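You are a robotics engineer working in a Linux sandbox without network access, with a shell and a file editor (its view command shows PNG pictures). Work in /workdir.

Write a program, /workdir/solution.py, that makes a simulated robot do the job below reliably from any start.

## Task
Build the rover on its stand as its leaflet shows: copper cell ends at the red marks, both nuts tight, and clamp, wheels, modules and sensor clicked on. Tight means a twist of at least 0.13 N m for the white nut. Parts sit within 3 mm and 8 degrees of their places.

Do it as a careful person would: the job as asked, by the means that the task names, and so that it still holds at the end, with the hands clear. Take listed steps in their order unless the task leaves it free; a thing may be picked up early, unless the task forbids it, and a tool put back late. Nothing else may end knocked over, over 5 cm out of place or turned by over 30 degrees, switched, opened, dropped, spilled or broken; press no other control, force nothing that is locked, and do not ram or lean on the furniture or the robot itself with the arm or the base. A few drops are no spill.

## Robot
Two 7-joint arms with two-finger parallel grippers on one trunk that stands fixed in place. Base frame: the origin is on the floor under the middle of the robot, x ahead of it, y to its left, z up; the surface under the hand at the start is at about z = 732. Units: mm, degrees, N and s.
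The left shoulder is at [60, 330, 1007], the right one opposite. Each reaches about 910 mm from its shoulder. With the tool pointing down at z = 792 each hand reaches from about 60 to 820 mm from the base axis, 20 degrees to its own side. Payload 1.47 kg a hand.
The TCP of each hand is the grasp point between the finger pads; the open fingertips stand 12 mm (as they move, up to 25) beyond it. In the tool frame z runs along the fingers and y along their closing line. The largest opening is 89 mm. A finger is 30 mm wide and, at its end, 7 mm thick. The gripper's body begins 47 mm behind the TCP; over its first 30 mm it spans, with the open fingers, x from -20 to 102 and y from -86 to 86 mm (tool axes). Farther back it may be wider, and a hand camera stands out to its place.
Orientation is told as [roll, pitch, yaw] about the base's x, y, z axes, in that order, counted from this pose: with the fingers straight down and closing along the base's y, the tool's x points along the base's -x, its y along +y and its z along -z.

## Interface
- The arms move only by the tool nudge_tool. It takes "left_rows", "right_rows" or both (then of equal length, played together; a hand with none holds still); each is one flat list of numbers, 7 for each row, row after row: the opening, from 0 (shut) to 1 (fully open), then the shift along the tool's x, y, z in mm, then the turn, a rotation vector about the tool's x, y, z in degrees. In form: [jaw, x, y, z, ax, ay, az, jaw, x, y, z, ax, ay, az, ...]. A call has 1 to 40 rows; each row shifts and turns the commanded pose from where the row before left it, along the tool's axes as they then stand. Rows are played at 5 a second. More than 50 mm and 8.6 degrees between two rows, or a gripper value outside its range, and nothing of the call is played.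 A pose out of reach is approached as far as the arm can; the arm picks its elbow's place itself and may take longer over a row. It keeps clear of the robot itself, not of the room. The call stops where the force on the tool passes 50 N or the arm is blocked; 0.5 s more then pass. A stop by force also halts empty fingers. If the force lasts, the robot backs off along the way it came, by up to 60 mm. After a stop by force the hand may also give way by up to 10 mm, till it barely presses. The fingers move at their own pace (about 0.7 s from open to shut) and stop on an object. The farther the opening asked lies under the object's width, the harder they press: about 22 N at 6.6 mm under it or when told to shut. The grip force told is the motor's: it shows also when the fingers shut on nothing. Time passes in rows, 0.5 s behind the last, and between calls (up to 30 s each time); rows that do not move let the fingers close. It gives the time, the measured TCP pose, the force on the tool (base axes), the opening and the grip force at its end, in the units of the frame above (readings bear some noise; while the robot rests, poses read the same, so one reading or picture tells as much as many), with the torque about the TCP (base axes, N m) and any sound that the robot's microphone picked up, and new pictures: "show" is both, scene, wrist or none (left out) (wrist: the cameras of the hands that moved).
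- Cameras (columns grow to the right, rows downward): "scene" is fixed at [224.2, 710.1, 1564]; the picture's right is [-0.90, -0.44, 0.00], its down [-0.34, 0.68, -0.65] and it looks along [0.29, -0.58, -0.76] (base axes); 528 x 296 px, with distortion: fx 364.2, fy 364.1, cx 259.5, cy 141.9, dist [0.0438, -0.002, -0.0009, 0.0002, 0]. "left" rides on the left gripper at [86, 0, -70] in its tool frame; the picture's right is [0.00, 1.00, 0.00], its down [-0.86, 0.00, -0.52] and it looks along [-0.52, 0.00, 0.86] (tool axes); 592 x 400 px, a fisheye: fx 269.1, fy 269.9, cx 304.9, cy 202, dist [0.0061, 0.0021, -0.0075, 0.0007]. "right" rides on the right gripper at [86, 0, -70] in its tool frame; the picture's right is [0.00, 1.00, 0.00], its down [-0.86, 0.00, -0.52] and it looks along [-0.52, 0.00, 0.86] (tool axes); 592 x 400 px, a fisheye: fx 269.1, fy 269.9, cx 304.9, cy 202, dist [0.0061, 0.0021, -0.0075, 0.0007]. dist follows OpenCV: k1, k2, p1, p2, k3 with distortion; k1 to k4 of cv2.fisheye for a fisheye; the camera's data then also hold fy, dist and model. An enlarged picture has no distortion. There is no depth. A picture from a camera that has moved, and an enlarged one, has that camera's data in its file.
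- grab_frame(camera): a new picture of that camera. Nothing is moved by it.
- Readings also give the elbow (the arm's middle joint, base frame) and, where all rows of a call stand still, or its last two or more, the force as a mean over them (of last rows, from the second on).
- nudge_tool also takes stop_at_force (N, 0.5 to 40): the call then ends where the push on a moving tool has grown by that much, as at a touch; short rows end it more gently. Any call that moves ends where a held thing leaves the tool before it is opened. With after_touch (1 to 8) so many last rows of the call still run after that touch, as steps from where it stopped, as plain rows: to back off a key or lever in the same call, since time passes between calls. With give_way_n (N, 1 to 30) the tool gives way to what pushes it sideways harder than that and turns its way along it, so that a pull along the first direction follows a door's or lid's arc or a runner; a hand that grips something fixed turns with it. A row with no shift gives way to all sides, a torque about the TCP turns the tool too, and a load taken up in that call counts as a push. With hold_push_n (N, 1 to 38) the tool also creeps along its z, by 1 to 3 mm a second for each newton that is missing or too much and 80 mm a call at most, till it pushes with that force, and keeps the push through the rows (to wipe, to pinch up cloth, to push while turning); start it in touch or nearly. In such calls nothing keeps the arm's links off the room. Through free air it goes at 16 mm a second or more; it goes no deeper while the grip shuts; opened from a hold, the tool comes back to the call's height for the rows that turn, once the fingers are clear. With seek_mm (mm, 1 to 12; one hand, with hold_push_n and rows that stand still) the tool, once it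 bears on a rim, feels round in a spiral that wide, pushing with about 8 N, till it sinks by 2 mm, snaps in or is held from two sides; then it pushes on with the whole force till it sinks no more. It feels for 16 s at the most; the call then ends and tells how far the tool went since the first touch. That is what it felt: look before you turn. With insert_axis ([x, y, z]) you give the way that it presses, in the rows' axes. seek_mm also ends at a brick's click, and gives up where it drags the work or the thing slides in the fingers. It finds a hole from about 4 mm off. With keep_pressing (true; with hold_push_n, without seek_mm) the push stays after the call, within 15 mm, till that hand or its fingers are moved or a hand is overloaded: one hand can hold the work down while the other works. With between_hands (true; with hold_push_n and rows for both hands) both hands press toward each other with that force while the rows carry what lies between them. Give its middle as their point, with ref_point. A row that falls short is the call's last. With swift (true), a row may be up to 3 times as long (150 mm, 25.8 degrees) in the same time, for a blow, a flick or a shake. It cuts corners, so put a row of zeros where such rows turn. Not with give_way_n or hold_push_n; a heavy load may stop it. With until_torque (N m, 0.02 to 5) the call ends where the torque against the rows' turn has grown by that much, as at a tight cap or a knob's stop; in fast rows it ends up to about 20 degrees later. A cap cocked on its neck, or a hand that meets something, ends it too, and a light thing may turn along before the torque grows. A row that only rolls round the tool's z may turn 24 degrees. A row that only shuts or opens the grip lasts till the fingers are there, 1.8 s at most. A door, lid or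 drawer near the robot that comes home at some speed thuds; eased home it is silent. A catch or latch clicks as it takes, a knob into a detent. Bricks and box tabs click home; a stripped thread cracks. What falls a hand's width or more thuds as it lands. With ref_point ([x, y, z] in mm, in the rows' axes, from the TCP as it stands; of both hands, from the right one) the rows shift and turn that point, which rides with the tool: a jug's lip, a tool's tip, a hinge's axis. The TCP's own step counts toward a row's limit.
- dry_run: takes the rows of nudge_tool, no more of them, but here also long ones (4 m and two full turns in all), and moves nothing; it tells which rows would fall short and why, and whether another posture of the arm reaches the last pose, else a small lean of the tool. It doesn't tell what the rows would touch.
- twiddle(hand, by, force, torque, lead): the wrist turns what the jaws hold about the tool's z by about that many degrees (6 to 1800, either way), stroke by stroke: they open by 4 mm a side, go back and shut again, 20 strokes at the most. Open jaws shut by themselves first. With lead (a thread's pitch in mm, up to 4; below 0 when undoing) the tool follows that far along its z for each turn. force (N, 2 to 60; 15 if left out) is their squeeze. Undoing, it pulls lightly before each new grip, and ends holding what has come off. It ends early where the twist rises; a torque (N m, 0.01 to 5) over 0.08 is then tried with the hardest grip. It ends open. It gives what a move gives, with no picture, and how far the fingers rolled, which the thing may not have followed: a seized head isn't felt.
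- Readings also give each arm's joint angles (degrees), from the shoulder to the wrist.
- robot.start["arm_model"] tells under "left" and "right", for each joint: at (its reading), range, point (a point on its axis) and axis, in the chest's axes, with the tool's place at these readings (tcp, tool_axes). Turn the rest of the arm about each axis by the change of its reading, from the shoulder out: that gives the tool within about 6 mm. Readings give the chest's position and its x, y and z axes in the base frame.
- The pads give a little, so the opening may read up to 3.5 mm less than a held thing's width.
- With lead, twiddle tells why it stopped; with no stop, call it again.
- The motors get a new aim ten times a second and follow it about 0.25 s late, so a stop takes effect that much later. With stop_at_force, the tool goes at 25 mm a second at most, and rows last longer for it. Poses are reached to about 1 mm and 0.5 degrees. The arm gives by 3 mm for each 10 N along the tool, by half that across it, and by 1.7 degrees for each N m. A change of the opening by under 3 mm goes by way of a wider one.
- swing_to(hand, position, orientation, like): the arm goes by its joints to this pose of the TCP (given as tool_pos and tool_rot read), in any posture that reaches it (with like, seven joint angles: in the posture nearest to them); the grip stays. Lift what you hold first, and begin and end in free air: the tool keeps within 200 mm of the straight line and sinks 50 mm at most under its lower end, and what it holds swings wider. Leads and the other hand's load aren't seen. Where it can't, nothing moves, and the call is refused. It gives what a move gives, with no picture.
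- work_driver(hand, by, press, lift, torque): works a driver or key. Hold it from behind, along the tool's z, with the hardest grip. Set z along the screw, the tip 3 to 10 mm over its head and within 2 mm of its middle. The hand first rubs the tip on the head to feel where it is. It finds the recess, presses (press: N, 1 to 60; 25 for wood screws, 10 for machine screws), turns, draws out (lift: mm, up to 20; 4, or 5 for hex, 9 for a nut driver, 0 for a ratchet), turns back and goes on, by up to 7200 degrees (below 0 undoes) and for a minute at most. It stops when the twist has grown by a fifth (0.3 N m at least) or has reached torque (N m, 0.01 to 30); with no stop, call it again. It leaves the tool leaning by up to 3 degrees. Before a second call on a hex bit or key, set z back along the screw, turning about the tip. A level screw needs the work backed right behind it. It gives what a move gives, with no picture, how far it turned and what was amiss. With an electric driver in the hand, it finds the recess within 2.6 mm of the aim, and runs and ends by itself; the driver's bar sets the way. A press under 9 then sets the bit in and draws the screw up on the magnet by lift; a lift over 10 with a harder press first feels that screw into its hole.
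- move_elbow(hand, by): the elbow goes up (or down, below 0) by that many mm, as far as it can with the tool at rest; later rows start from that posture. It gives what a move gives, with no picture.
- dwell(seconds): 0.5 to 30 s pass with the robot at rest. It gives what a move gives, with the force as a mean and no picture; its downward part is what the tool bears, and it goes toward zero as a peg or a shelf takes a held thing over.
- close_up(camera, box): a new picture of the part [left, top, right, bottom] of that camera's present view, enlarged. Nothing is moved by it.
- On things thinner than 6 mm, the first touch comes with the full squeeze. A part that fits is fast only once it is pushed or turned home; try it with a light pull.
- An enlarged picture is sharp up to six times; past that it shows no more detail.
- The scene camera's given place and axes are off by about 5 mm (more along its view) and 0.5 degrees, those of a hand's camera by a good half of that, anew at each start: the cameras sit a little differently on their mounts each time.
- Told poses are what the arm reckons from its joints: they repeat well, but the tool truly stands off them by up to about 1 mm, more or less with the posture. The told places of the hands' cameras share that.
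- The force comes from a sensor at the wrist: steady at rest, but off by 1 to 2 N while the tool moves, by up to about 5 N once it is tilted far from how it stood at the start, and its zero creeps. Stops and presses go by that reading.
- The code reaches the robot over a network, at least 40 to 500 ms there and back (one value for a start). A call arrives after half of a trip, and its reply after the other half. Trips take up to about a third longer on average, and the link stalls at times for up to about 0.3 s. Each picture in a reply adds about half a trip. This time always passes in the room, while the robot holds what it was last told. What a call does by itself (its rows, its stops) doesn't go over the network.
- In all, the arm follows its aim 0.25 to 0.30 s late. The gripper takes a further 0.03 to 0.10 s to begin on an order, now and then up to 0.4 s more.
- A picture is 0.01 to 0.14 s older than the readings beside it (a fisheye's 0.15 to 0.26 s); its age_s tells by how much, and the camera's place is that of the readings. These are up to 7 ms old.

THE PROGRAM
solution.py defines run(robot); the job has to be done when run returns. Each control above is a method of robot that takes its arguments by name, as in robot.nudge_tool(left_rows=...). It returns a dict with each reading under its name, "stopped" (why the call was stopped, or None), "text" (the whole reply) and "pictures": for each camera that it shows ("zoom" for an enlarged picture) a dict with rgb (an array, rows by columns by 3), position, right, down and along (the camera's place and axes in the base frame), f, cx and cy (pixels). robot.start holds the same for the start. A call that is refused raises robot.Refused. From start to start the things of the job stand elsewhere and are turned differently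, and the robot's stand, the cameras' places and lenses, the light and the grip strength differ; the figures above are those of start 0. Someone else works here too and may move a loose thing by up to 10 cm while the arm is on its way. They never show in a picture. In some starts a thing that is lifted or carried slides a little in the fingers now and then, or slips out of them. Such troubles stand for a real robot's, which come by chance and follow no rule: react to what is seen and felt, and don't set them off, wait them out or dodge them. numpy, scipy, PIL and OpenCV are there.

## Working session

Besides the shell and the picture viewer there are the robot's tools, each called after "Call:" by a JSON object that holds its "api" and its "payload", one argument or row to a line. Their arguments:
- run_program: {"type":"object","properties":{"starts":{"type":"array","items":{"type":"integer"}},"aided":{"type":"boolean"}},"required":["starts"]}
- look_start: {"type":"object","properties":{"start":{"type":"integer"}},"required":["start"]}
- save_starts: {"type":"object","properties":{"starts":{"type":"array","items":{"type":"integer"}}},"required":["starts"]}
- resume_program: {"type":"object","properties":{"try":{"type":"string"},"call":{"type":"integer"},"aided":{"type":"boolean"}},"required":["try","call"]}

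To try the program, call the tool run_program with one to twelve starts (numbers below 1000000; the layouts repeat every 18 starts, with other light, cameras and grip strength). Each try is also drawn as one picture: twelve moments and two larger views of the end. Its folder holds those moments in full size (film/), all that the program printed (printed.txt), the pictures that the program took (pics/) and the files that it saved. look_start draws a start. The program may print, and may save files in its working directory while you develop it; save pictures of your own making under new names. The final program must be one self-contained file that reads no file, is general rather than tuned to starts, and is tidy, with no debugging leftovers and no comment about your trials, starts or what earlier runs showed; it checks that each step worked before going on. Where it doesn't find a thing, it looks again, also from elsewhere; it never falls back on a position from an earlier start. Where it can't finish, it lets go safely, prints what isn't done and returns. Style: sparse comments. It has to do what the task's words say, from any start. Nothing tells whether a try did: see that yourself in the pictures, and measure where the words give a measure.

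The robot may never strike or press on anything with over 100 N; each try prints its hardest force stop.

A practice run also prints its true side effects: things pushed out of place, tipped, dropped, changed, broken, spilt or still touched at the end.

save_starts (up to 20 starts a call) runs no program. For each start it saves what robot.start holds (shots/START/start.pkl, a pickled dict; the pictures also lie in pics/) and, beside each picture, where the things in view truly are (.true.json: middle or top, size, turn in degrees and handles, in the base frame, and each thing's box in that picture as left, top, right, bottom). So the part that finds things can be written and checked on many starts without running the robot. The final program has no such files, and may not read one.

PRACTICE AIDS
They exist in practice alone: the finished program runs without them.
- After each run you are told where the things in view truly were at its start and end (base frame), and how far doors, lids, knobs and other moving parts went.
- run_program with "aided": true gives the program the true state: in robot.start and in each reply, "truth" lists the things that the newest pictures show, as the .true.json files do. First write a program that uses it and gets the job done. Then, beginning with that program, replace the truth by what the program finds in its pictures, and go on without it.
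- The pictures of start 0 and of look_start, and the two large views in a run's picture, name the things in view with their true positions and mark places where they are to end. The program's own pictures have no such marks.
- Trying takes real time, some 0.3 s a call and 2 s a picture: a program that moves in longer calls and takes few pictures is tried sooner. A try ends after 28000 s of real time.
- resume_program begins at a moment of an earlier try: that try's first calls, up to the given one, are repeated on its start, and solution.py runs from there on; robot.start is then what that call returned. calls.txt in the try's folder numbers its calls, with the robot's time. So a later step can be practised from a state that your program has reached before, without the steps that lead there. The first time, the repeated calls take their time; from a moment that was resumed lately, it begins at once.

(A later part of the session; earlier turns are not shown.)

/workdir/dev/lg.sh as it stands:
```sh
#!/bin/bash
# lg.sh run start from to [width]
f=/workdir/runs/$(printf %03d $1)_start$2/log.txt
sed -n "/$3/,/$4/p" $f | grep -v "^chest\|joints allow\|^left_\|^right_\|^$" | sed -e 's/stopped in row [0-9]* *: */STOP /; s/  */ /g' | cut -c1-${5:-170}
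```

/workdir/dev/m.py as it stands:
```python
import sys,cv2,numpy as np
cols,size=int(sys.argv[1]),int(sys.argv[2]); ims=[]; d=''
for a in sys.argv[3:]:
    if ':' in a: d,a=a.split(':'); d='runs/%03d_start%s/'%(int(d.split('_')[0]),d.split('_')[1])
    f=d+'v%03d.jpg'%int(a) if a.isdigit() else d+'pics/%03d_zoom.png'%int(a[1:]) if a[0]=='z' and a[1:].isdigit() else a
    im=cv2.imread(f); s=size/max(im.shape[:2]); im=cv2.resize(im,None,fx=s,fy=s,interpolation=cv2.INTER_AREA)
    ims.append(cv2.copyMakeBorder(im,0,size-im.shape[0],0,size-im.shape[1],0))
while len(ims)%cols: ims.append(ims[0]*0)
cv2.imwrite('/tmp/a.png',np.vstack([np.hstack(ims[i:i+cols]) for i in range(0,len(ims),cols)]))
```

Call:
{"api": "run_program", "payload": {
  "starts": [18,19,20,22,23,24,25,27,28]
}}

```text
start 18: the program ran to its end; ended at 1093 s after 434 calls; force stops 0; side effects: none; picture: runs/016_start18/film.png
truly, at the start (base frame, mm): gear motor middle [579.0, 280.0, 749.0], turned -159.0 degrees; gear motor middle [543.0, 374.0, 749.0], turned 53.0 degrees; battery holder middle [380.0, 161.0, 739.0], turned -162.0 degrees; dry cell middle [371.0, 73.0, 744.0], turned -90.0 degrees; dry cell middle [368.0, 35.0, 744.0], turned -90.0 degrees; dry cell middle [371.0, -3.0, 744.0], turned -90.0 degrees; dry cell middle [371.0, -43.0, 744.0], turned -90.0 degrees; deck board middle [622.0, 89.0, 747.0], turned -100.0 degrees; motor clamp middle [400.0, 241.0, 736.0], turned -83.0 degrees; rover wheel middle [332.0, 334.0, 740.0], turned 50.0 degrees; rover wheel middle [448.0, 317.0, 740.0], turned -141.0 degrees; white nut middle [366.0, -89.0, 739.0], turned -171.0 degrees; white nut middle [359.0, -143.0, 739.0], turned -110.0 degrees; driver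 module middle [484.0, -73.0, 742.0], turned 24.0 degrees; controller module middle [634.0, -138.0, 739.0], turned 133.0 degrees; range sensor middle [613.0, -54.0, 746.0], turned -62.0 degrees
truly, at the end (base frame, mm): gear motor middle [541.0, 152.0, 769.0], turned -89.0 degrees; gear motor middle [460.0, 151.0, 769.0], turned -90.0 degrees; battery holder middle [501.0, 75.0, 765.0], turned -90.0 degrees; dry cell middle [501.0, 50.0, 769.0], turned 90.0 degrees; dry cell middle [501.0, 102.0, 769.0], turned -90.0 degrees; deck board middle [501.0, 64.0, 787.0], turned -90.0 degrees; motor clamp middle [501.0, 151.0, 785.0], turned -90.0 degrees; rover wheel middle [445.0, 171.0, 769.0], turned 91.0 degrees; rover wheel middle [556.0, 172.0, 769.0], turned -89.0 degrees; white nut middle [501.0, 127.0, 792.0], turned 142.0 degrees; white nut middle [502.0, 24.0, 792.0], turned -157.0 degrees; driver module middle [501.0, 94.0, 797.0], turned -89.0 degrees; controller module middle [501.0, 60.0, 794.0], turned -90.0 degrees; range sensor middle [502.0, -4.0, 800.0], turned -89.0 degrees; cleaning caddy middle [474.0, -405.0, 744.0], turned -90.0 degrees; key brush middle [458.0, -245.0, 768.0], turned -90.0 degrees
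The rover is built.
t 1092.6 calls 434 cpu 53

start 19: the program ran to its end; ended at 1126 s after 458 calls; force stops 0; side effects: none; picture: runs/016_start19/film.png
truly, at the start (base frame, mm): gear motor middle [676.0, 108.0, 749.0], turned -23.0 degrees; gear motor middle [707.0, 184.0, 749.0], turned 82.0 degrees; battery holder middle [484.0, -10.0, 739.0], turned 151.0 degrees; dry cell middle [471.0, -77.0, 744.0], turned -90.0 degrees; dry cell middle [471.0, -117.0, 744.0], turned -90.0 degrees; dry cell middle [483.0, -171.0, 746.0], turned 178.0 degrees; dry cell middle [427.0, -212.0, 739.0], turned 120.0 degrees; deck board middle [741.0, -100.0, 747.0], turned -88.0 degrees; motor clamp middle [482.0, 78.0, 736.0], turned -117.0 degrees; rover wheel middle [462.0, 212.0, 740.0], turned -143.0 degrees; rover wheel middle [586.0, 131.0, 740.0], turned -71.0 degrees; white nut middle [430.0, -279.0, 739.0], turned -144.0 degrees; white nut middle [583.0, -270.0, 739.0], turned -173.0 degrees; driver module middle [563.0, -205.0, 742.0], turned -166.0 degrees; controller module middle [674.0, -224.0, 739.0], turned 71.0 degrees; range sensor middle [779.0, -288.0, 746.0], turned 178.0 degrees
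truly, at the end (base frame, mm): gear motor middle [640.0, 2.0, 769.0], turned -89.0 degrees; gear motor middle [559.0, 0.0, 769.0], turned -89.0 degrees; battery holder middle [601.0, -75.0, 765.0], turned -89.0 degrees; dry cell middle [600.0, -49.0, 769.0], turned -89.0 degrees; dry cell middle [601.0, -66.0, 769.0], turned 91.0 degrees; dry cell middle [601.0, -83.0, 769.0], turned -89.0 degrees; dry cell middle [602.0, -101.0, 769.0], turned 91.0 degrees; deck board middle [602.0, -86.0, 787.0], turned -89.0 degrees; motor clamp middle [600.0, 1.0, 785.0], turned -89.0 degrees; rover wheel middle [544.0, 20.0, 769.0], turned 91.0 degrees; rover wheel middle [655.0, 22.0, 769.0], turned 91.0 degrees; white nut middle [602.0, -126.0, 792.0], turned 170.0 degrees; driver module middle [601.0, -57.0, 797.0], turned 91.0 degrees; range sensor middle [781.0, -256.0, 738.0], turned -36.0 degrees; air blower middle [743.0, -395.0, 776.0], turned -90.0 degrees; screen spray middle [672.0, -395.0, 772.0], turned -90.0 degrees
right wheel: the wheel is not where it was
sensor: the sensor slipped out of the fingers
sensor: the sensor cannot be brought to its seat
sensor: the sensor cannot be brought to its seat
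sensor: the sensor cannot be brought to its seat
sensor: the sensor cannot be brought to its seat
sensor: the sensor cannot be brought to its seat
sensor: the sensor cannot be brought to its seat
sensor: the sensor cannot be brought to its seat
sensor: the sensor cannot be brought to its seat
sensor: the sensor cannot be brought to its seat
Stopped, as the sensor cannot be brought to its seat. Not done: sensor
t 1126.3 calls 458 cpu 61

start 20: the program ran to its end; ended at 1305 s after 462 calls; force stops 0; side effects: none; picture: runs/016_start20/film.png
truly, at the start (base frame, mm): gear motor middle [634.0, 120.0, 749.0], turned -73.0 degrees; gear motor middle [529.0, 121.0, 749.0], turned -13.0 degrees; battery holder middle [401.0, 27.0, 739.0], turned -165.0 degrees; dry cell middle [422.0, -15.0, 739.0], turned -74.0 degrees; dry cell middle [419.0, -136.0, 744.0], turned -90.0 degrees; dry cell middle [450.0, -179.0, 742.0], turned 54.0 degrees; dry cell middle [391.0, -235.0, 739.0], turned 28.0 degrees; deck board middle [682.0, -81.0, 747.0], turned -88.0 degrees; motor clamp middle [471.0, 20.0, 736.0], turned -5.0 degrees; rover wheel middle [414.0, 127.0, 740.0], turned 119.0 degrees; rover wheel middle [567.0, 236.0, 740.0], turned -66.0 degrees; white nut middle [451.0, -268.0, 739.0], turned 41.0 degrees; white nut middle [496.0, -307.0, 739.0], turned -78.0 degrees; driver module middle [575.0, -222.0, 742.0], turned -111.0 degrees; controller module middle [507.0, -252.0, 739.0], turned 124.0 degrees; range sensor middle [633.0, -283.0, 746.0], turned -157.0 degrees
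truly, at the end (base frame, mm): gear motor middle [510.0, 2.0, 769.0], turned -90.0 degrees; gear motor middle [593.0, 2.0, 769.0], turned -90.0 degrees; battery holder middle [552.0, -74.0, 765.0], turned 90.0 degrees; dry cell middle [551.0, -100.0, 769.0], turned 90.0 degrees; dry cell middle [552.0, -48.0, 769.0], turned -90.0 degrees; dry cell middle [552.0, -65.0, 769.0], turned 90.0 degrees; dry cell middle [552.0, -84.0, 769.0], turned -90.0 degrees; deck board middle [551.0, -86.0, 787.0], turned -90.0 degrees; motor clamp middle [551.0, 2.0, 785.0], turned 91.0 degrees; rover wheel middle [496.0, 22.0, 769.0], turned 90.0 degrees; rover wheel middle [607.0, 22.0, 769.0], turned 90.0 degrees; white nut middle [552.0, -125.0, 792.0], turned 106.0 degrees; white nut middle [551.0, -22.0, 792.0], turned -109.0 degrees; driver module middle [551.0, -56.0, 797.0], turned 90.0 degrees; controller module middle [551.0, -90.0, 793.0], turned -90.0 degrees; range sensor middle [551.0, -154.0, 800.0], turned -89.0 degrees
clamp: the clamp has gone
The rover is built.
t 1305.2 calls 462 cpu 57

start 22: the program ran to its end; ended at 1306 s after 643 calls; force stops 0; side effects: rv wheel0 is still touched; picture: runs/016_start22/film.png
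truly, at the start (base frame, mm): gear motor middle [610.0, 262.0, 749.0], turned -118.0 degrees; gear motor middle [583.0, 182.0, 749.0], turned -32.0 degrees; battery holder middle [427.0, 103.0, 739.0], turned -2.0 degrees; dry cell middle [340.0, 58.0, 739.0], turned -170.0 degrees; dry cell middle [398.0, -14.0, 743.0], turned -76.0 degrees; dry cell middle [371.0, -53.0, 744.0], turned -90.0 degrees; dry cell middle [424.0, -224.0, 739.0], turned -104.0 degrees; deck board middle [623.0, 53.0, 747.0], turned -79.0 degrees; motor clamp middle [343.0, 178.0, 736.0], turned -26.0 degrees; rover wheel middle [401.0, 275.0, 740.0], turned -154.0 degrees; rover wheel middle [525.0, 272.0, 740.0], turned 45.0 degrees; white nut middle [486.0, -129.0, 739.0], turned -111.0 degrees; white nut middle [415.0, -131.0, 739.0], turned -95.0 degrees; driver module middle [599.0, -77.0, 742.0], turned 99.0 degrees; controller module middle [642.0, -171.0, 739.0], turned -29.0 degrees; range sensor middle [464.0, -90.0, 746.0], turned 85.0 degrees
truly, at the end (base frame, mm): gear motor middle [492.0, 125.0, 775.0], turned -115.0 degrees; gear motor middle [565.0, 90.0, 770.0], turned -115.0 degrees; battery holder middle [542.0, 272.0, 739.0], turned 0.0 degrees; dry cell middle [340.0, 58.0, 739.0], turned -170.0 degrees; dry cell middle [398.0, -14.0, 743.0], turned -76.0 degrees; dry cell middle [371.0, -53.0, 744.0], turned -90.0 degrees; dry cell middle [424.0, -224.0, 739.0], turned -104.0 degrees; deck board middle [581.0, -148.0, 737.0], turned 30.0 degrees; motor clamp middle [529.0, 107.0, 788.0], turned 65.0 degrees; rover wheel middle [426.0, 120.0, 769.0], turned 92.0 degrees; rover wheel middle [587.0, 102.0, 769.0], turned 62.0 degrees; white nut middle [486.0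, -129.0, 739.0], turned -111.0 degrees; white nut middle [415.0, -131.0, 739.0], turned -95.0 degrees; driver module middle [599.0, -77.0, 742.0], turned 99.0 degrees; controller module middle [642.0, -171.0, 739.0], turned -29.0 degrees; range sensor middle [464.0, -90.0, 746.0], turned 85.0 degrees
right wheel: the wheel is not where it was
right wheel: the wheel is not where it was
right wheel: the right wheel did not go on
right wheel: the wheel is not where it was
right wheel: the wheel is not where it was
right wheel: the right wheel did not go on
right wheel: the right wheel did not go on
right wheel: the right wheel did not go on
right wheel: the wheel is not where it was
right wheel: the right wheel did not go on
Stopped, as the right wheel did not go on. Not done: right wheel, holder, cell 1, cell 2, cell 3, cell 4, deck, rear nut, front nut, driver, controller, sensor
t 1306.1 calls 643 cpu 100

start 23: the program ran to its end; ended at 1112 s after 420 calls; force stops 0; side effects: none; picture: runs/016_start23/film.png
truly, at the start (base frame, mm): gear motor middle [633.0, 92.0, 749.0], turned -18.0 degrees; gear motor middle [688.0, 175.0, 749.0], turned -119.0 degrees; battery holder middle [454.0, 19.0, 739.0], turned -88.0 degrees; dry cell middle [461.0, -39.0, 739.0], turned 136.0 degrees; dry cell middle [454.0, -116.0, 744.0], turned 75.0 degrees; dry cell middle [471.0, -153.0, 744.0], turned -90.0 degrees; dry cell middle [471.0, -193.0, 744.0], turned -90.0 degrees; deck board middle [721.0, -45.0, 747.0], turned -87.0 degrees; motor clamp middle [509.0, 107.0, 736.0], turned 115.0 degrees; rover wheel middle [483.0, 187.0, 740.0], turned 59.0 degrees; rover wheel middle [580.0, 230.0, 740.0], turned -93.0 degrees; white nut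 middle [422.0, -258.0, 739.0], turned 77.0 degrees; white nut middle [554.0, -177.0, 739.0], turned -27.0 degrees; driver module middle [674.0, -178.0, 742.0], turned -44.0 degrees; controller module middle [615.0, -237.0, 739.0], turned 120.0 degrees; range sensor middle [722.0, -223.0, 746.0], turned -175.0 degrees
truly, at the end (base frame, mm): gear motor middle [642.0, 1.0, 769.0], turned -90.0 degrees; gear motor middle [561.0, 1.0, 769.0], turned -90.0 degrees; battery holder middle [601.0, -75.0, 765.0], turned 90.0 degrees; dry cell middle [601.0, -67.0, 769.0], turned -90.0 degrees; dry cell middle [601.0, -49.0, 769.0], turned -90.0 degrees; dry cell middle [602.0, -84.0, 769.0], turned -90.0 degrees; dry cell middle [601.0, -101.0, 769.0], turned 90.0 degrees; deck board middle [602.0, -86.0, 787.0], turned -89.0 degrees; motor clamp middle [601.0, 1.0, 785.0], turned -90.0 degrees; rover wheel middle [546.0, 21.0, 769.0], turned -90.0 degrees; rover wheel middle [657.0, 21.0, 769.0], turned 89.0 degrees; white nut middle [602.0, -126.0, 792.0], turned 60.0 degrees; white nut middle [601.0, -23.0, 792.0], turned 2.0 degrees; driver module middle [601.0, -56.0, 797.0], turned 91.0 degrees; controller module middle [602.0, -90.0, 794.0], turned -89.0 degrees; range sensor middle [602.0, -154.0, 800.0], turned -90.0 degrees
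The rover is built.
t 1111.5 calls 420 cpu 48

start 24: the program ran to its end; ended at 1195 s after 480 calls; force stops 0; side effects: none; picture: runs/016_start24/film.png
truly, at the start (base frame, mm): gear motor middle [612.0, 124.0, 749.0], turned 175.0 degrees; gear motor middle [457.0, 191.0, 749.0], turned -173.0 degrees; battery holder middle [393.0, 82.0, 739.0], turned -164.0 degrees; dry cell middle [313.0, -25.0, 739.0], turned 57.0 degrees; dry cell middle [386.0, -42.0, 744.0], turned -109.0 degrees; dry cell middle [322.0, -93.0, 739.0], turned -42.0 degrees; dry cell middle [457.0, -183.0, 739.0], turned 113.0 degrees; deck board middle [645.0, -11.0, 747.0], turned -86.0 degrees; motor clamp middle [388.0, 144.0, 736.0], turned -91.0 degrees; rover wheel middle [368.0, 214.0, 740.0], turned -75.0 degrees; rover wheel middle [586.0, 220.0, 740.0], turned -3.0 degrees; white nut middle [395.0, -205.0, 739.0], turned 13.0 degrees; white nut middle [401.0, -250.0, 739.0], turned 138.0 degrees; driver module middle [567.0, -150.0, 742.0], turned 79.0 degrees; controller module middle [610.0, -227.0, 739.0], turned 55.0 degrees; range sensor middle [514.0, -227.0, 746.0], turned -4.0 degrees
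truly, at the end (base frame, mm): gear motor middle [460.0, 50.0, 769.0], turned -89.0 degrees; gear motor middle [541.0, 52.0, 769.0], turned -89.0 degrees; battery holder middle [501.0, -25.0, 765.0], turned -89.0 degrees; dry cell middle [502.0, -34.0, 769.0], turned -89.0 degrees; dry cell middle [501.0, 2.0, 769.0], turned -89.0 degrees; dry cell middle [501.0, -16.0, 769.0], turned 91.0 degrees; deck board middle [502.0, -37.0, 787.0], turned -89.0 degrees; motor clamp middle [500.0, 51.0, 785.0], turned 91.0 degrees; rover wheel middle [444.0, 70.0, 769.0], turned -89.0 degrees; rover wheel middle [556.0, 72.0, 769.0], turned 91.0 degrees; white nut middle [501.0, 27.0, 792.0], turned 68.0 degrees; white nut middle [502.0, -76.0, 792.0], turned -118.0 degrees; driver module middle [501.0, -7.0, 797.0], turned 91.0 degrees; controller module middle [502.0, -41.0, 793.0], turned 91.0 degrees; range sensor middle [503.0, -105.0, 800.0], turned -89.0 degrees; key brush middle [458.0, -345.0, 768.0], turned -90.0 degrees
right wheel: the wheel is not where it was
rear nut: the nut has gone
The rover is built.
t 1194.8 calls 480 cpu 64

start 25: the program ran to its end; ended at 1116 s after 489 calls; force stops 0; side effects: none; picture: runs/016_start25/film.png
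truly, at the start (base frame, mm): gear motor middle [392.0, 75.0, 749.0], turned -91.0 degrees; gear motor middle [638.0, 160.0, 749.0], turned 176.0 degrees; battery holder middle [462.0, 71.0, 739.0], turned -90.0 degrees; dry cell middle [450.0, -34.0, 742.0], turned -37.0 degrees; dry cell middle [364.0, -88.0, 739.0], turned -166.0 degrees; dry cell middle [420.0, -81.0, 744.0], turned -85.0 degrees; dry cell middle [393.0, -219.0, 739.0], turned -69.0 degrees; deck board middle [678.0, -12.0, 747.0], turned -77.0 degrees; motor clamp middle [439.0, 147.0, 736.0], turned -95.0 degrees; rover wheel middle [413.0, 227.0, 740.0], turned -6.0 degrees; rover wheel middle [522.0, 209.0, 740.0], turned -77.0 degrees; white nut middle [505.0, -148.0, 739.0], turned -120.0 degrees; white nut middle [480.0, -242.0, 739.0], turned -68.0 degrees; driver module middle [565.0, -167.0, 742.0], turned 52.0 degrees; controller module middle [529.0, -244.0, 739.0], turned 118.0 degrees; range sensor middle [593.0, -218.0, 746.0], turned -124.0 degrees
truly, at the end (base frame, mm): gear motor middle [392.0, 75.0, 749.0], turned -91.0 degrees; gear motor middle [638.0, 160.0, 749.0], turned 176.0 degrees; battery holder middle [462.0, 71.0, 739.0], turned -90.0 degrees; dry cell middle [450.0, -34.0, 742.0], turned -37.0 degrees; dry cell middle [364.0, -88.0, 739.0], turned -166.0 degrees; dry cell middle [420.0, -81.0, 744.0], turned -85.0 degrees; dry cell middle [393.0, -219.0, 739.0], turned -69.0 degrees; deck board middle [678.0, -12.0, 747.0], turned -77.0 degrees; motor clamp middle [439.0, 147.0, 736.0], turned -95.0 degrees; rover wheel middle [413.0, 227.0, 740.0], turned -6.0 degrees; rover wheel middle [522.0, 209.0, 740.0], turned -77.0 degrees; white nut middle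 [505.0, -148.0, 739.0], turned -120.0 degrees; white nut middle [480.0, -242.0, 739.0], turned -68.0 degrees; driver module middle [565.0, -167.0, 742.0], turned 52.0 degrees; controller module middle [529.0, -244.0, 739.0], turned 118.0 degrees; range sensor middle [593.0, -218.0, 746.0], turned -124.0 degrees
left motor: no motor was found
left motor: no motor was found
left motor: no motor was found
left motor: no motor was found
left motor: no motor was found
left motor: no motor was found
left motor: no motor was found
left motor: no motor was found
left motor: no motor was found
left motor: no motor was found
Stopped, as no motor was found. Not done: left motor, right motor, clamp, left wheel, right wheel, holder, cell 1, cell 2, cell 3, cell 4, deck, rear nut, front nut, driver, controller, sensor
t 1115.9 calls 489 cpu 380

start 27: the program ran to its end; ended at 1216 s after 449 calls; force stops 0; side effects: none; picture: runs/016_start27/film.png
truly, at the start (base frame, mm): gear motor middle [520.0, 243.0, 749.0], turned -84.0 degrees; gear motor middle [597.0, 298.0, 749.0], turned 90.0 degrees; battery holder middle [392.0, 90.0, 739.0], turned 76.0 degrees; dry cell middle [371.0, 23.0, 744.0], turned -90.0 degrees; dry cell middle [374.0, -16.0, 744.0], turned -93.0 degrees; dry cell middle [371.0, -53.0, 744.0], turned -90.0 degrees; dry cell middle [454.0, -164.0, 739.0], turned -170.0 degrees; deck board middle [616.0, 164.0, 743.0], turned -70.0 degrees; motor clamp middle [368.0, 200.0, 736.0], turned 11.0 degrees; rover wheel middle [377.0, 297.0, 740.0], turned 117.0 degrees; rover wheel middle [458.0, 275.0, 740.0], turned -90.0 degrees; white nut middle [321.0, -165.0, 739.0], turned 133.0 degrees; white nut middle [369.0,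 -223.0, 739.0], turned 60.0 degrees; driver module middle [482.0, -100.0, 742.0], turned -46.0 degrees; controller module middle [503.0, -204.0, 739.0], turned 135.0 degrees; range sensor middle [551.0, -154.0, 746.0], turned 159.0 degrees
truly, at the end (base frame, mm): gear motor middle [460.0, 101.0, 769.0], turned -90.0 degrees; gear motor middle [541.0, 102.0, 769.0], turned -90.0 degrees; battery holder middle [501.0, 25.0, 765.0], turned -89.0 degrees; dry cell middle [502.0, 16.0, 769.0], turned -89.0 degrees; dry cell middle [502.0, -1.0, 769.0], turned 91.0 degrees; deck board middle [501.0, 14.0, 787.0], turned -89.0 degrees; motor clamp middle [500.0, 101.0, 785.0], turned 91.0 degrees; rover wheel middle [445.0, 121.0, 769.0], turned 90.0 degrees; rover wheel middle [556.0, 122.0, 769.0], turned 93.0 degrees; white nut middle [501.0, 77.0, 792.0], turned -64.0 degrees; white nut middle [502.0, -26.0, 792.0], turned -136.0 degrees; driver module middle [501.0, 44.0, 797.0], turned -90.0 degrees; controller module middle [501.0, 10.0, 793.0], turned 90.0 degrees; range sensor middle [502.0, -54.0, 800.0], turned -89.0 degrees; key brush middle [458.0, -295.0, 768.0], turned -90.0 degrees; gel tub middle [348.0, -295.0, 749.0], turned -90.0 degrees
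The rover is built.
t 1216.0 calls 449 cpu 57

start 28: the program ran to its end; ended at 1197 s after 442 calls; force stops 0; side effects: none; picture: runs/016_start28/film.png
truly, at the start (base frame, mm): gear motor middle [612.0, 160.0, 749.0], turned -115.0 degrees; gear motor middle [664.0, 208.0, 749.0], turned 86.0 degrees; battery holder middle [444.0, 63.0, 739.0], turned -114.0 degrees; dry cell middle [421.0, -27.0, 744.0], turned -90.0 degrees; dry cell middle [362.0, -48.0, 739.0], turned -1.0 degrees; dry cell middle [363.0, -121.0, 739.0], turned 33.0 degrees; dry cell middle [399.0, -205.0, 739.0], turned -62.0 degrees; deck board middle [681.0, 25.0, 747.0], turned -95.0 degrees; motor clamp middle [400.0, 177.0, 736.0], turned -131.0 degrees; rover wheel middle [433.0, 252.0, 740.0], turned 0.0 degrees; rover wheel middle [533.0, 197.0, 740.0], turned 70.0 degrees; white nut middle [387.0, -251.0, 739.0], turned -3.0 degrees; white nut middle [506.0, -213.0, 739.0], turned 68.0 degrees; driver module middle [622.0, -132.0, 742.0], turned 101.0 degrees; controller module middle [627.0, -256.0, 739.0], turned 18.0 degrees; range sensor middle [552.0, -182.0, 746.0], turned 22.0 degrees
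truly, at the end (base frame, mm): gear motor middle [510.0, 51.0, 769.0], turned -90.0 degrees; gear motor middle [591.0, 52.0, 769.0], turned -89.0 degrees; battery holder middle [551.0, -24.0, 765.0], turned 91.0 degrees; dry cell middle [551.0, -16.0, 769.0], turned 91.0 degrees; dry cell middle [551.0, 1.0, 769.0], turned -89.0 degrees; dry cell middle [551.0, -51.0, 769.0], turned 91.0 degrees; deck board middle [551.0, -37.0, 787.0], turned -90.0 degrees; motor clamp middle [551.0, 51.0, 785.0], turned -90.0 degrees; rover wheel middle [495.0, 71.0, 769.0], turned -90.0 degrees; rover wheel middle [606.0, 72.0, 769.0], turned 91.0 degrees; white nut middle [552.0, -76.0, 792.0], turned -18.0 degrees; white nut middle [551.0, 27.0, 792.0], turned 20.0 degrees; driver module middle [551.0, -7.0, 797.0], turned -90.0 degrees; controller module middle [551.0, -41.0, 793.0], turned 91.0 degrees; range sensor middle [552.0, -105.0, 800.0], turned -90.0 degrees; gel tub middle [398.0, -345.0, 749.0], turned -90.0 degrees
The rover is built.
t 1196.5 calls 442 cpu 53
```

```bash
cd /workdir && sort -n /tmp/mem.txt | tail -1 && python3 dev/sum.py 16 | cut -c1-900
```

```text
1978
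18 | controller: seek [0.0, -0.1, -4.0]
19 | right wheel: the wheel is not where it was v037 ; holder: slid x0.1 z-2.9 b-0 v052 ; deck: seek [-0.5, -1.9, -10.9] ; controller: seek [0.0, -0.1, -4.3] ; sensor: the sensor slipped out of the fingers v115 ; sensor: the sensor cannot be brought to its seat v118 ; sensor: the sensor cannot be brought to its seat v118 ; sensor: the sensor cannot be brought to its seat v118 ; sensor: the sensor cannot be brought to its seat v118 ; sensor: the sensor cannot be brought to its seat v118 ; sensor: the sensor cannot be brought to its seat v118 ; sensor: the sensor cannot be brought to its seat v118 ; sensor: the sensor cannot be brought to its seat v118 ; sensor: the sensor cannot be brought to its seat v118 ; Stopped, as the sensor cannot be brought to its seat. Not done: sensor v118
20 | clamp: the clamp has gone v020 ; controller: seek [-0.1, 0.0, -4.6]
22 | right wheel: the wheel is not where it was v046 ; right wheel: the wheel is not where it was v066 ; right wheel: NOT HOME [-2.31 15.52 -0.47 -1.84 0.21 -1.71] ; right wheel: NOT HOME [-1.42 15.91 -0.12 -1.58 -0.09 -1.81] ; right wheel: NOT HOME [-2.8 17.04 -0.64 -1.75 0.04 -2.06] ; right wheel: the right wheel did not go on v091 ; right wheel: the wheel is not where it was v092 ; right wheel: the wheel is not where it was v112 ; right wheel: NOT HOME [-2.1 17.22 0.01 -1.32 -0.02 -1.45] ; right wheel: NOT HOME [-2.27 18.14 0.09 -1.11 -0.02 -1.52] ; right wheel: NOT HOME [-3.78 20.55 -0.24 -1.42 0.88 -1.14] ; right wheel: the right wheel did not go on v137 ; right wheel: NOT HOME [-2.55 19.38 -0.52 -2.03 0.5 -1.07] ; right wheel: NOT HOME [-2.28 19.64 -0.62 -1.61 0.51 -0.95] ; right wheel: NOT HOME [-2.26 19.46 -0.79 -1.52 0.71 -0.84] ; right wheel: the right wheel did not go on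 v145 
23 | cell 1: seek [-0.5, -0.8, -2.4] ; controller: seek [-0.1, 0.1, -4.0]
24 | right wheel: the wheel is not where it was v040 ; rear nut: the nut has gone v097 ; controller: seek [0.1, -0.1, -4.7] ; sensor: seek [-0.2, 0.0, -0.6]
25 | left motor: no motor was found v021 ; left motor: no motor was found v039 ; left motor: no motor was found v057 ; left motor: no motor was found v075 ; left motor: no motor was found v093 ; left motor: no motor was found v109 ; left motor: no motor was found v127 ; left motor: no motor was found v145 ; left motor: no motor was found v163 ; left motor: no motor was found v181 ; Stopped, as no motor was found. Not done: left motor, right motor, cla v181
27 | right motor: seek [0.8, 1.8, -0.1] ; holder: seek [-0.3, 0.6, -0.1] ; driver: seek [-0.6, 1.1, -4.3] ; controller: seek [-0.3, 0.1, -4.6]
28 | cell 2: seek [1.0, 1.2, -0.2] ; controller: seek [-0.3, 0.0, -5.1] ; sensor: seek [-0.4, 0.1, -0.6]
```

```bash
cd /workdir && pkill -f "free -m"; head -12 runs/016_start25/log.txt | cut -c1-420; dev/lg.sh 16 22 "===== left wheel" "did not go on" 180 | grep -v "nudge stop_=5.*| $" | head -64; python3 dev/m.py 3 520 16_25:3 4 7 8 11 12
```

```text
   2.6    #1 swing hand=left [ 379.6  420.1 1049.7] F [ 0.   0.2 -0.2] gap 88.7 | 
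   5.2    #2 swing hand=right [ 379.6 -420.2 1049.6] F [-0.2  0.2  0.3] gap 88.7 | 
  33.1    #18 nudge stop_=3 [556.3 -25.8 782.4] F [-0.1 -0.7  0.6] gap 0.0 | stopped in row 10 :   asked
  34.7    #19 nudge hold_=4 [556.2 -25.9 782.3] F [0.  0.6 3.1] gap 0.0 | 
  37.0 bearings right mount [-3.56  0.95  1.65 -0.19 -0.16  0.  ] chassis [551.16   0.83 757.94] [  0.05   0.14 -90.14] [1.04 1.   0.98]
  78.6    #45 nudge stop_=3 [552.3 -26.2 782.7] F [-0.4  0.1  0.5] gap 0.0 | stopped in row 11 :   asked
  80.2    #46 nudge hold_=4 [552.3 -26.3 782.7] F [-1.6  1.2  4.1] gap 0.0 | 
  81.4 bearings left mount [ 0.09  0.12  0.61  0.15 -0.01 -0.01] chassis [551.79  -0.52 759.25] [  0.07   0.04 -90.11] [1.04 1.   0.92]
  94.2 search [('deck', 678, -13, 746), ('cell', 452, -33, 743), ('cell', 370, -87, 743), ('cell', 398, -217, 743), ('cell', 424, -79, 743), ('driver', 566, -167, 743), ('controller', 530, -243, 740), ('nut', 480, -241, 740), ('nut', 506, -147, 740), ('sensor', 596, -207, 747), ('clamp', 350, -31, 738)]
 102.6 inspect clamp [349.79 -30.52 737.6 ] up [0. 0. 1.] moved [0. 0.] [0.12, 0.25] v001
 102.6 search [('clamp', 350, -15, 738)]
 106.8 inspect clamp [349.79 -14.52 737.6 ] up [0. 0. 1.] moved [0. 0.] [0.1, 0.11] v002
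 301.1 ===== left wheel #155 cpu 24 rss 338
 310.5 inspect deck [623.55 52.49 747.3 ] up [0. 0. 1.] moved [2.8 0.3] [0.44, 0.72] v028
 310.5 PICK #157 deck right cost 1.7 w 14 open 27 lean 0 ('to', 0, array([ 581., -149., 733.]))
 315.7 confirm [-0.02 -0.01 -0.02 0.08 -0.04 -0.02] [0.72, 0.66, 0.68] v029
 322.9 picked gap 15.5 force 21.1
 327.5 held [-0.18 0.53 -0.44 -0.06 0.1 -0.33] [0.6, 0.6] v030
 331.3 #167 nudge stop_=3 [ 584.4 -146.3 760.5] F [0.3 0. 0.7] gap 15.5 | 
 345.1 #172 swing hand=right [ 380.4 -419.8 1050.1] F [-0.1 0.1 -0.4] gap 88.3 | 
 351.8 inspect wheel [525.17 272.3 741.1 ] up [-0. 0. 1.] moved [0.8 0. ] [0.84, 0.85] v031
 351.8 PICK #174 wheel left cost 4.4 w 56 open 69 lean -30 ('to', 60, array([557., 264., 761.]))
 356.1 confirm [ 0.14 -0.05 -0.06 -0.03 0.07 0. ] [0.86, 0.84, 0.87] v032
 363.6 picked gap 54.0 force 18.9
 372.4 held [ 0.27 -0.23 -0.04 -0.06 -0.13 0.04] [0.79, 0.79] v033
 376.1 #184 nudge stop_=3 [572. 288.3 760.7] F [-0.6 -0.2 -0.5] gap 54.0 | 
 389.8 inspect wheel [561.27 270.34 760.98] up [ 1. -0. -0.01] moved [0.4 0.6] [0.72, 0.68] v034
 389.8 PICK #188 wheel left cost 0.0 w 56 open 69 lean 0 
 393.2 confirm [ 0.26 -0.03 -0.12 -0.11 -0.23 -0. ] [0.71, 0.68, 0.69] v035
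 401.2 picked gap 54.0 force 16.0
 404.8 held [ 0.79 -0.15 -1.07 -0. -0.79 0.11] [0.79, 0.8] v036
 404.8 base [ 0.6 -0.23 0.03 -0. -0. 0.25] play [-0.23 -0.09 0.26] [0.68] v037
 406.6 lined [-0.21 -0.05 0.2 -0.18 0.02 0.51] 1 goal [576.72 122.38 786.03]
 411.5 #199 nudge hold_=8 [560.5 122.8 786.7] F [ 8.1 -1.9 -3.6] gap 54.0 | heard: snap
 411.5 PUSHED [-0.2 -3.69 0.79 0.62 -0.23 -0.01]
 416.6 base [ 0.7 -1.26 0.02 -0. -0. 0.7 ] play [ 0.47 -1.35 0.96] [0.7] v038
 416.6 SEATED left wheel [ 0.02 -0.63 -0.44 0.08 0. -0.42] [0.72] v039
 416.6 ===== right wheel #203 cpu 32 rss 338
 420.4 inspect holder [426.12 102.63 740.26] up [-0. -0. 1.] moved [ 7.2 89.4] [0.75, 0.78] v040
 420.4 PICK #205 holder left cost 2.5 w 58 open 71 lean 0 ('to', 0, array([541., 271., 733.]))
 424.6 confirm [ 0.01 0.4 -0.09 -0.07 -0.03 0.03] [0.68, 0.69, 0.68] v041
 431.5 picked gap 58.0 force 19.5
 435.9 held [ 0.14 -0.28 -0.31 -0.22 0.15 0.11] [0.61, 0.62] v042
 439.8 #215 nudge stop_=3 [536.6 271.4 757.1] F [-0.3 -0.8 2.2] gap 58.0 | 
 448.5 inspect wheel [401.1 274.92 741.09] up [-0. 0. 1.] moved [2.2 0.1] [0.84, 0.83] v043
 448.5 PICK #219 wheel left cost 6.2 w 56 open 69 lean -30 ('to', 60, array([397., 264., 761.]))
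 453.1 confirm [ 0.46 -0.43 -0.07 -0. -0.11 0. ] [0.84, 0.75, 0.86] v044
 460.1 picked gap 54.7 force 17.0
 470.1 held [ 0.14 -0.28 -0.49 -0.05 -0.15 0.03] [0.84, 0.84] v045
 473.8 #230 nudge stop_=3 [411.8 289. 761.6] F [-0.1 -1. -0.3] gap 54.7 | 
 481.2 inspect wheel [400.65 271.21 761.06] up [1. 0. 0.] moved [0. 0.] [0.25, 0.33] v046
 481.2 PRINT right wheel: the wheel is not where it was
 487.8 FIND wheel v047
 494.9 IDENTIFY False wheel [389.59 314.57 760.78] up [-0.92 0.38 -0. ] v049
 503.5 IDENTIFY False wheel [581.59 96.57 760.78] up [-0.92 0.38 -0. ] v051
 507.1 FIND wheel v053
 518.8 IDENTIFY False wheel [629.59 90.57 760.78] up [-0.92 0.38 -0. ] v055
 528.2 IDENTIFY False wheel [639.59 122.57 760.78] up [-0.92 0.38 -0. ] v057
 542.0 FIND wheel v061
 550.3 IDENTIFY False wheel [585.59 112.57 760.78] up [-0.92 0.38 -0. ] v063
 560.4 IDENTIFY True wheel [402.01 270.65 761.14] up [ 1. 0. -0.] v065
 563.6 inspect wheel [402.01 270.65 761.14] up [ 1. 0. -0.] moved [0. 0.] [0.34, 0.35] v066
 563.6 PRINT right wheel: the wheel is not where it was
 570.4 FIND wheel v067
 579.1 IDENTIFY False wheel [583.59 104.57 760.78] up [-0.92 0.38 -0. ] v069
 588.3 IDENTIFY False wheel [389.59 314.57 760.78] up [-0.92 0.38 -0. ] v071
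 592.3 FIND wheel v073
 603.2 IDENTIFY False wheel [629.59 90.57 760.78] up [-0.92 0.38 -0. ] v075
 612.9 IDENTIFY False wheel [577.59 88.57 760.78] up [-0.92 0.38 -0. ] v077
 627.3 FIND wheel v081
 635.8 IDENTIFY True wheel [402.04 270.39 761.4 ] up [ 1. 0. -0.] v083
 639.1 inspect wheel [401.77 270.62 761.01] up [1. 0. 0.] moved [0.6 0.2] [0.68, 0.68] v084
 639.1 PICK #311 wheel left cost 0.8 w 56 open 69 lean 0 
 643.9 confirm [-0.12 -0.01 0.36 0.04 0.04 0. ] [0.58, 0.61, 0.6] v085
 651.2 picked gap 56.0 force 19.3
 656.5 held [-0.42 -0.29 -0.97 -0. 0.07 0.11] [0.42, 0.46] v086
```

View /tmp/a.png

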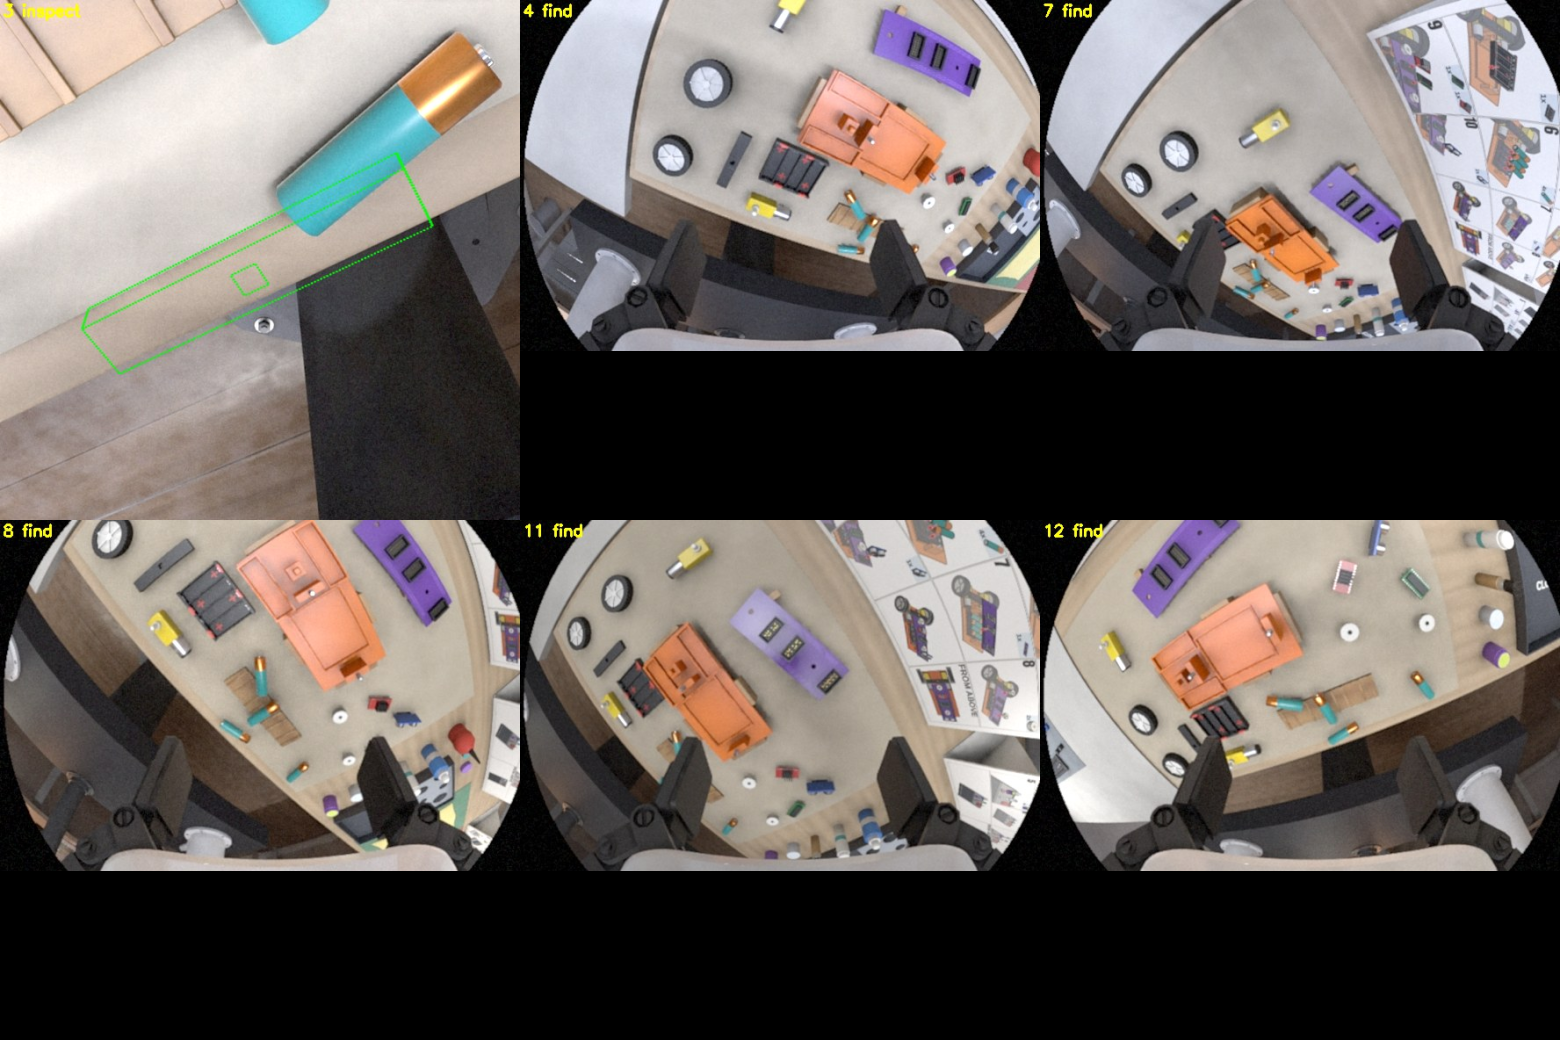

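```bash
cd /workdir && dev/lg.sh 16 22 "656.5 held" "did not go on" 200 | head -24; python3 dev/m.py 4 400 16_22:46 47 66 86 87 88 16_19:37 16_24:40
```

```text
 656.5 held [-0.42 -0.29 -0.97 -0. 0.07 0.11] [0.42, 0.46] v086
 656.5 base [0. 0. 0. 0. 0. 0.] play [ 0.47 -1.35 0.96] [0.08] v087
 658.1 lined [-0.78 0.33 0.08 -0.28 0.06 -0.19] 1 goal [423.22 120.9 785.24]
 661.1 #321 nudge stop_=5 [437.1 120.9 784.7] F [-0.3 -0.4 -0.1] gap 56.0 | 
 662.8 #322 nudge hold_=8 [450. 122.1 784.6] F [-6.5 2. 1.6] gap 56.0 | 
 664.5 #323 nudge hold_=16 [451.4 122.4 784.4] F [-15.6 5.8 9.4] gap 56.0 | 
 666.3 #324 nudge hold_=25 [452.2 123.4 784.4] F [-25.8 8.2 12.9] gap 56.0 | 
 666.3 NOT HOME [-2.31 15.52 -0.47 -1.84 0.21 -1.71]
 673.2 held [ 0.23 -0.14 -0.25 -0. 0.04 0.29] [0.42, 0.43] v088
 673.2 base [0. 0. 0. 0. 0. 0.] play [ 0.47 -1.35 0.96] [0.1] v089
 676.2 lined [-0.29 0.11 -0.07 -0.17 0.12 0.21] 2 goal [423.44 121.04 785.49]
 679.4 #331 nudge stop_=5 [437.3 121. 785.5] F [ 0.1 -0.4 0.2] gap 56.0 | 
 681.1 #332 nudge hold_=8 [450.6 121.6 785. ] F [-8. 2.2 3.8] gap 56.0 | 
 682.9 #333 nudge hold_=16 [451.8 122.4 785.3] F [-16.9 5.2 7.7] gap 56.0 | 
 684.6 #334 nudge hold_=25 [452.9 122.8 785. ] F [-27.2 8.5 14.1] gap 56.0 | 
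 684.6 NOT HOME [-1.42 15.91 -0.12 -1.58 -0.09 -1.81]
 691.5 held [ 0.41 -0.1 -0.31 -0. -0.43 0.45] [0.42, 0.43] v090
 691.5 base [0. 0. 0. 0. 0. 0.] play [ 0.47 -1.35 0.96] [0.1] v091
 693.3 lined [-0.6 -0.38 0.05 -0.28 -0.26 -0.23] 1 goal [423.85 121.15 785.81]
 696.5 #340 nudge stop_=5 [438.4 121.7 785. ] F [-0.3 -0.4 -0.3] gap 56.0 | 
 698.2 #341 nudge hold_=8 [451.3 122. 785. ] F [-6.8 1.8 3.7] gap 56.0 | 
 700.0 #342 nudge hold_=16 [452.7 122.8 784.8] F [-16.1 4.4 8. ] gap 56.0 | 
 701.7 #343 nudge hold_=25 [454.4 124.1 784.7] F [-26.5 7.9 13.2] gap 56.0 | 
 701.7 NOT HOME [-2.8 17.04 -0.64 -1.75 0.04 -2.06]
```

View /tmp/a.png

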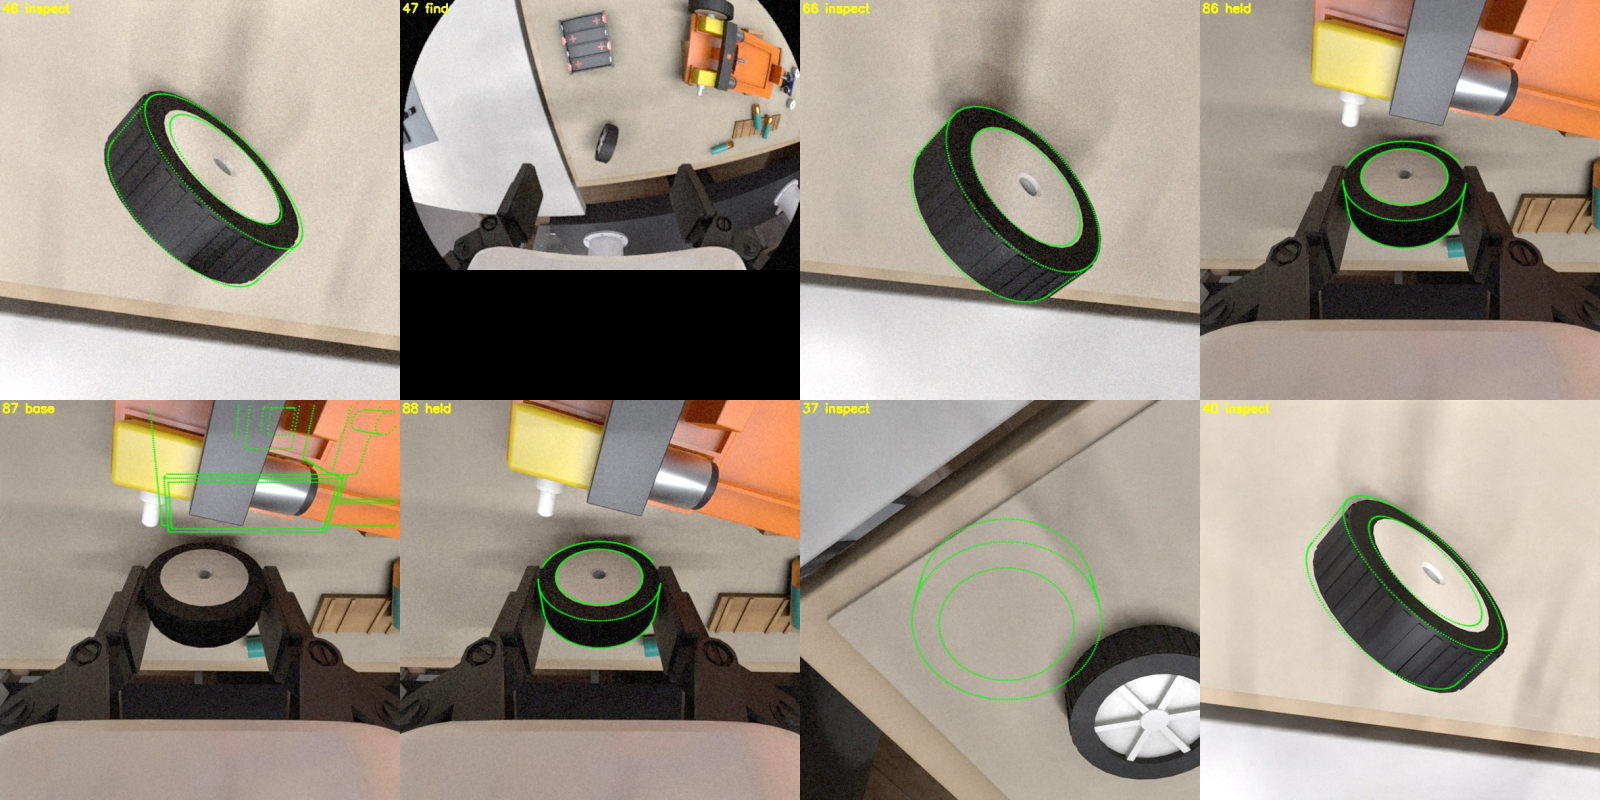

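```bash
cd /workdir && python3 dev/m.py 4 400 16_22:38 40 41 42 43 44 45 48; sed -n '204,232p' runs/016_start22/calls.txt | cut -c1-200; ls runs/016_start22/film
```

```text
204 420.4 s nudge_tool
205 420.8 s close_up
206 424.6 s nudge_tool
207 424.8 s close_up
208 426.3 s nudge_tool
209 428.7 s nudge_tool
210 429.8 s nudge_tool
211 431.5 s nudge_tool
212 435.9 s nudge_tool
213 436.2 s close_up
214 437.6 s nudge_tool
215 439.8 s nudge_tool
216 440.9 s nudge_tool
217 442.6 s nudge_tool
218 448.5 s nudge_tool
219 448.8 s close_up
220 453.1 s nudge_tool
221 453.3 s close_up
222 454.7 s nudge_tool
223 457.1 s nudge_tool
224 458.4 s nudge_tool
225 460.1 s nudge_tool
226 468.9 s nudge_tool
227 470.1 s nudge_tool
228 470.3 s close_up
229 471.6 s nudge_tool
230 473.8 s nudge_tool
231 474.9 s nudge_tool
232 477.3 s nudge_tool
00_0s.png
01_40s.png
02_94s.png
03_150s.png
04_217s.png
05_298s.png
06_469s.png
07_656s.png
08_812s.png
09_952s.png
10_1175s.png
11_1306s.png
```

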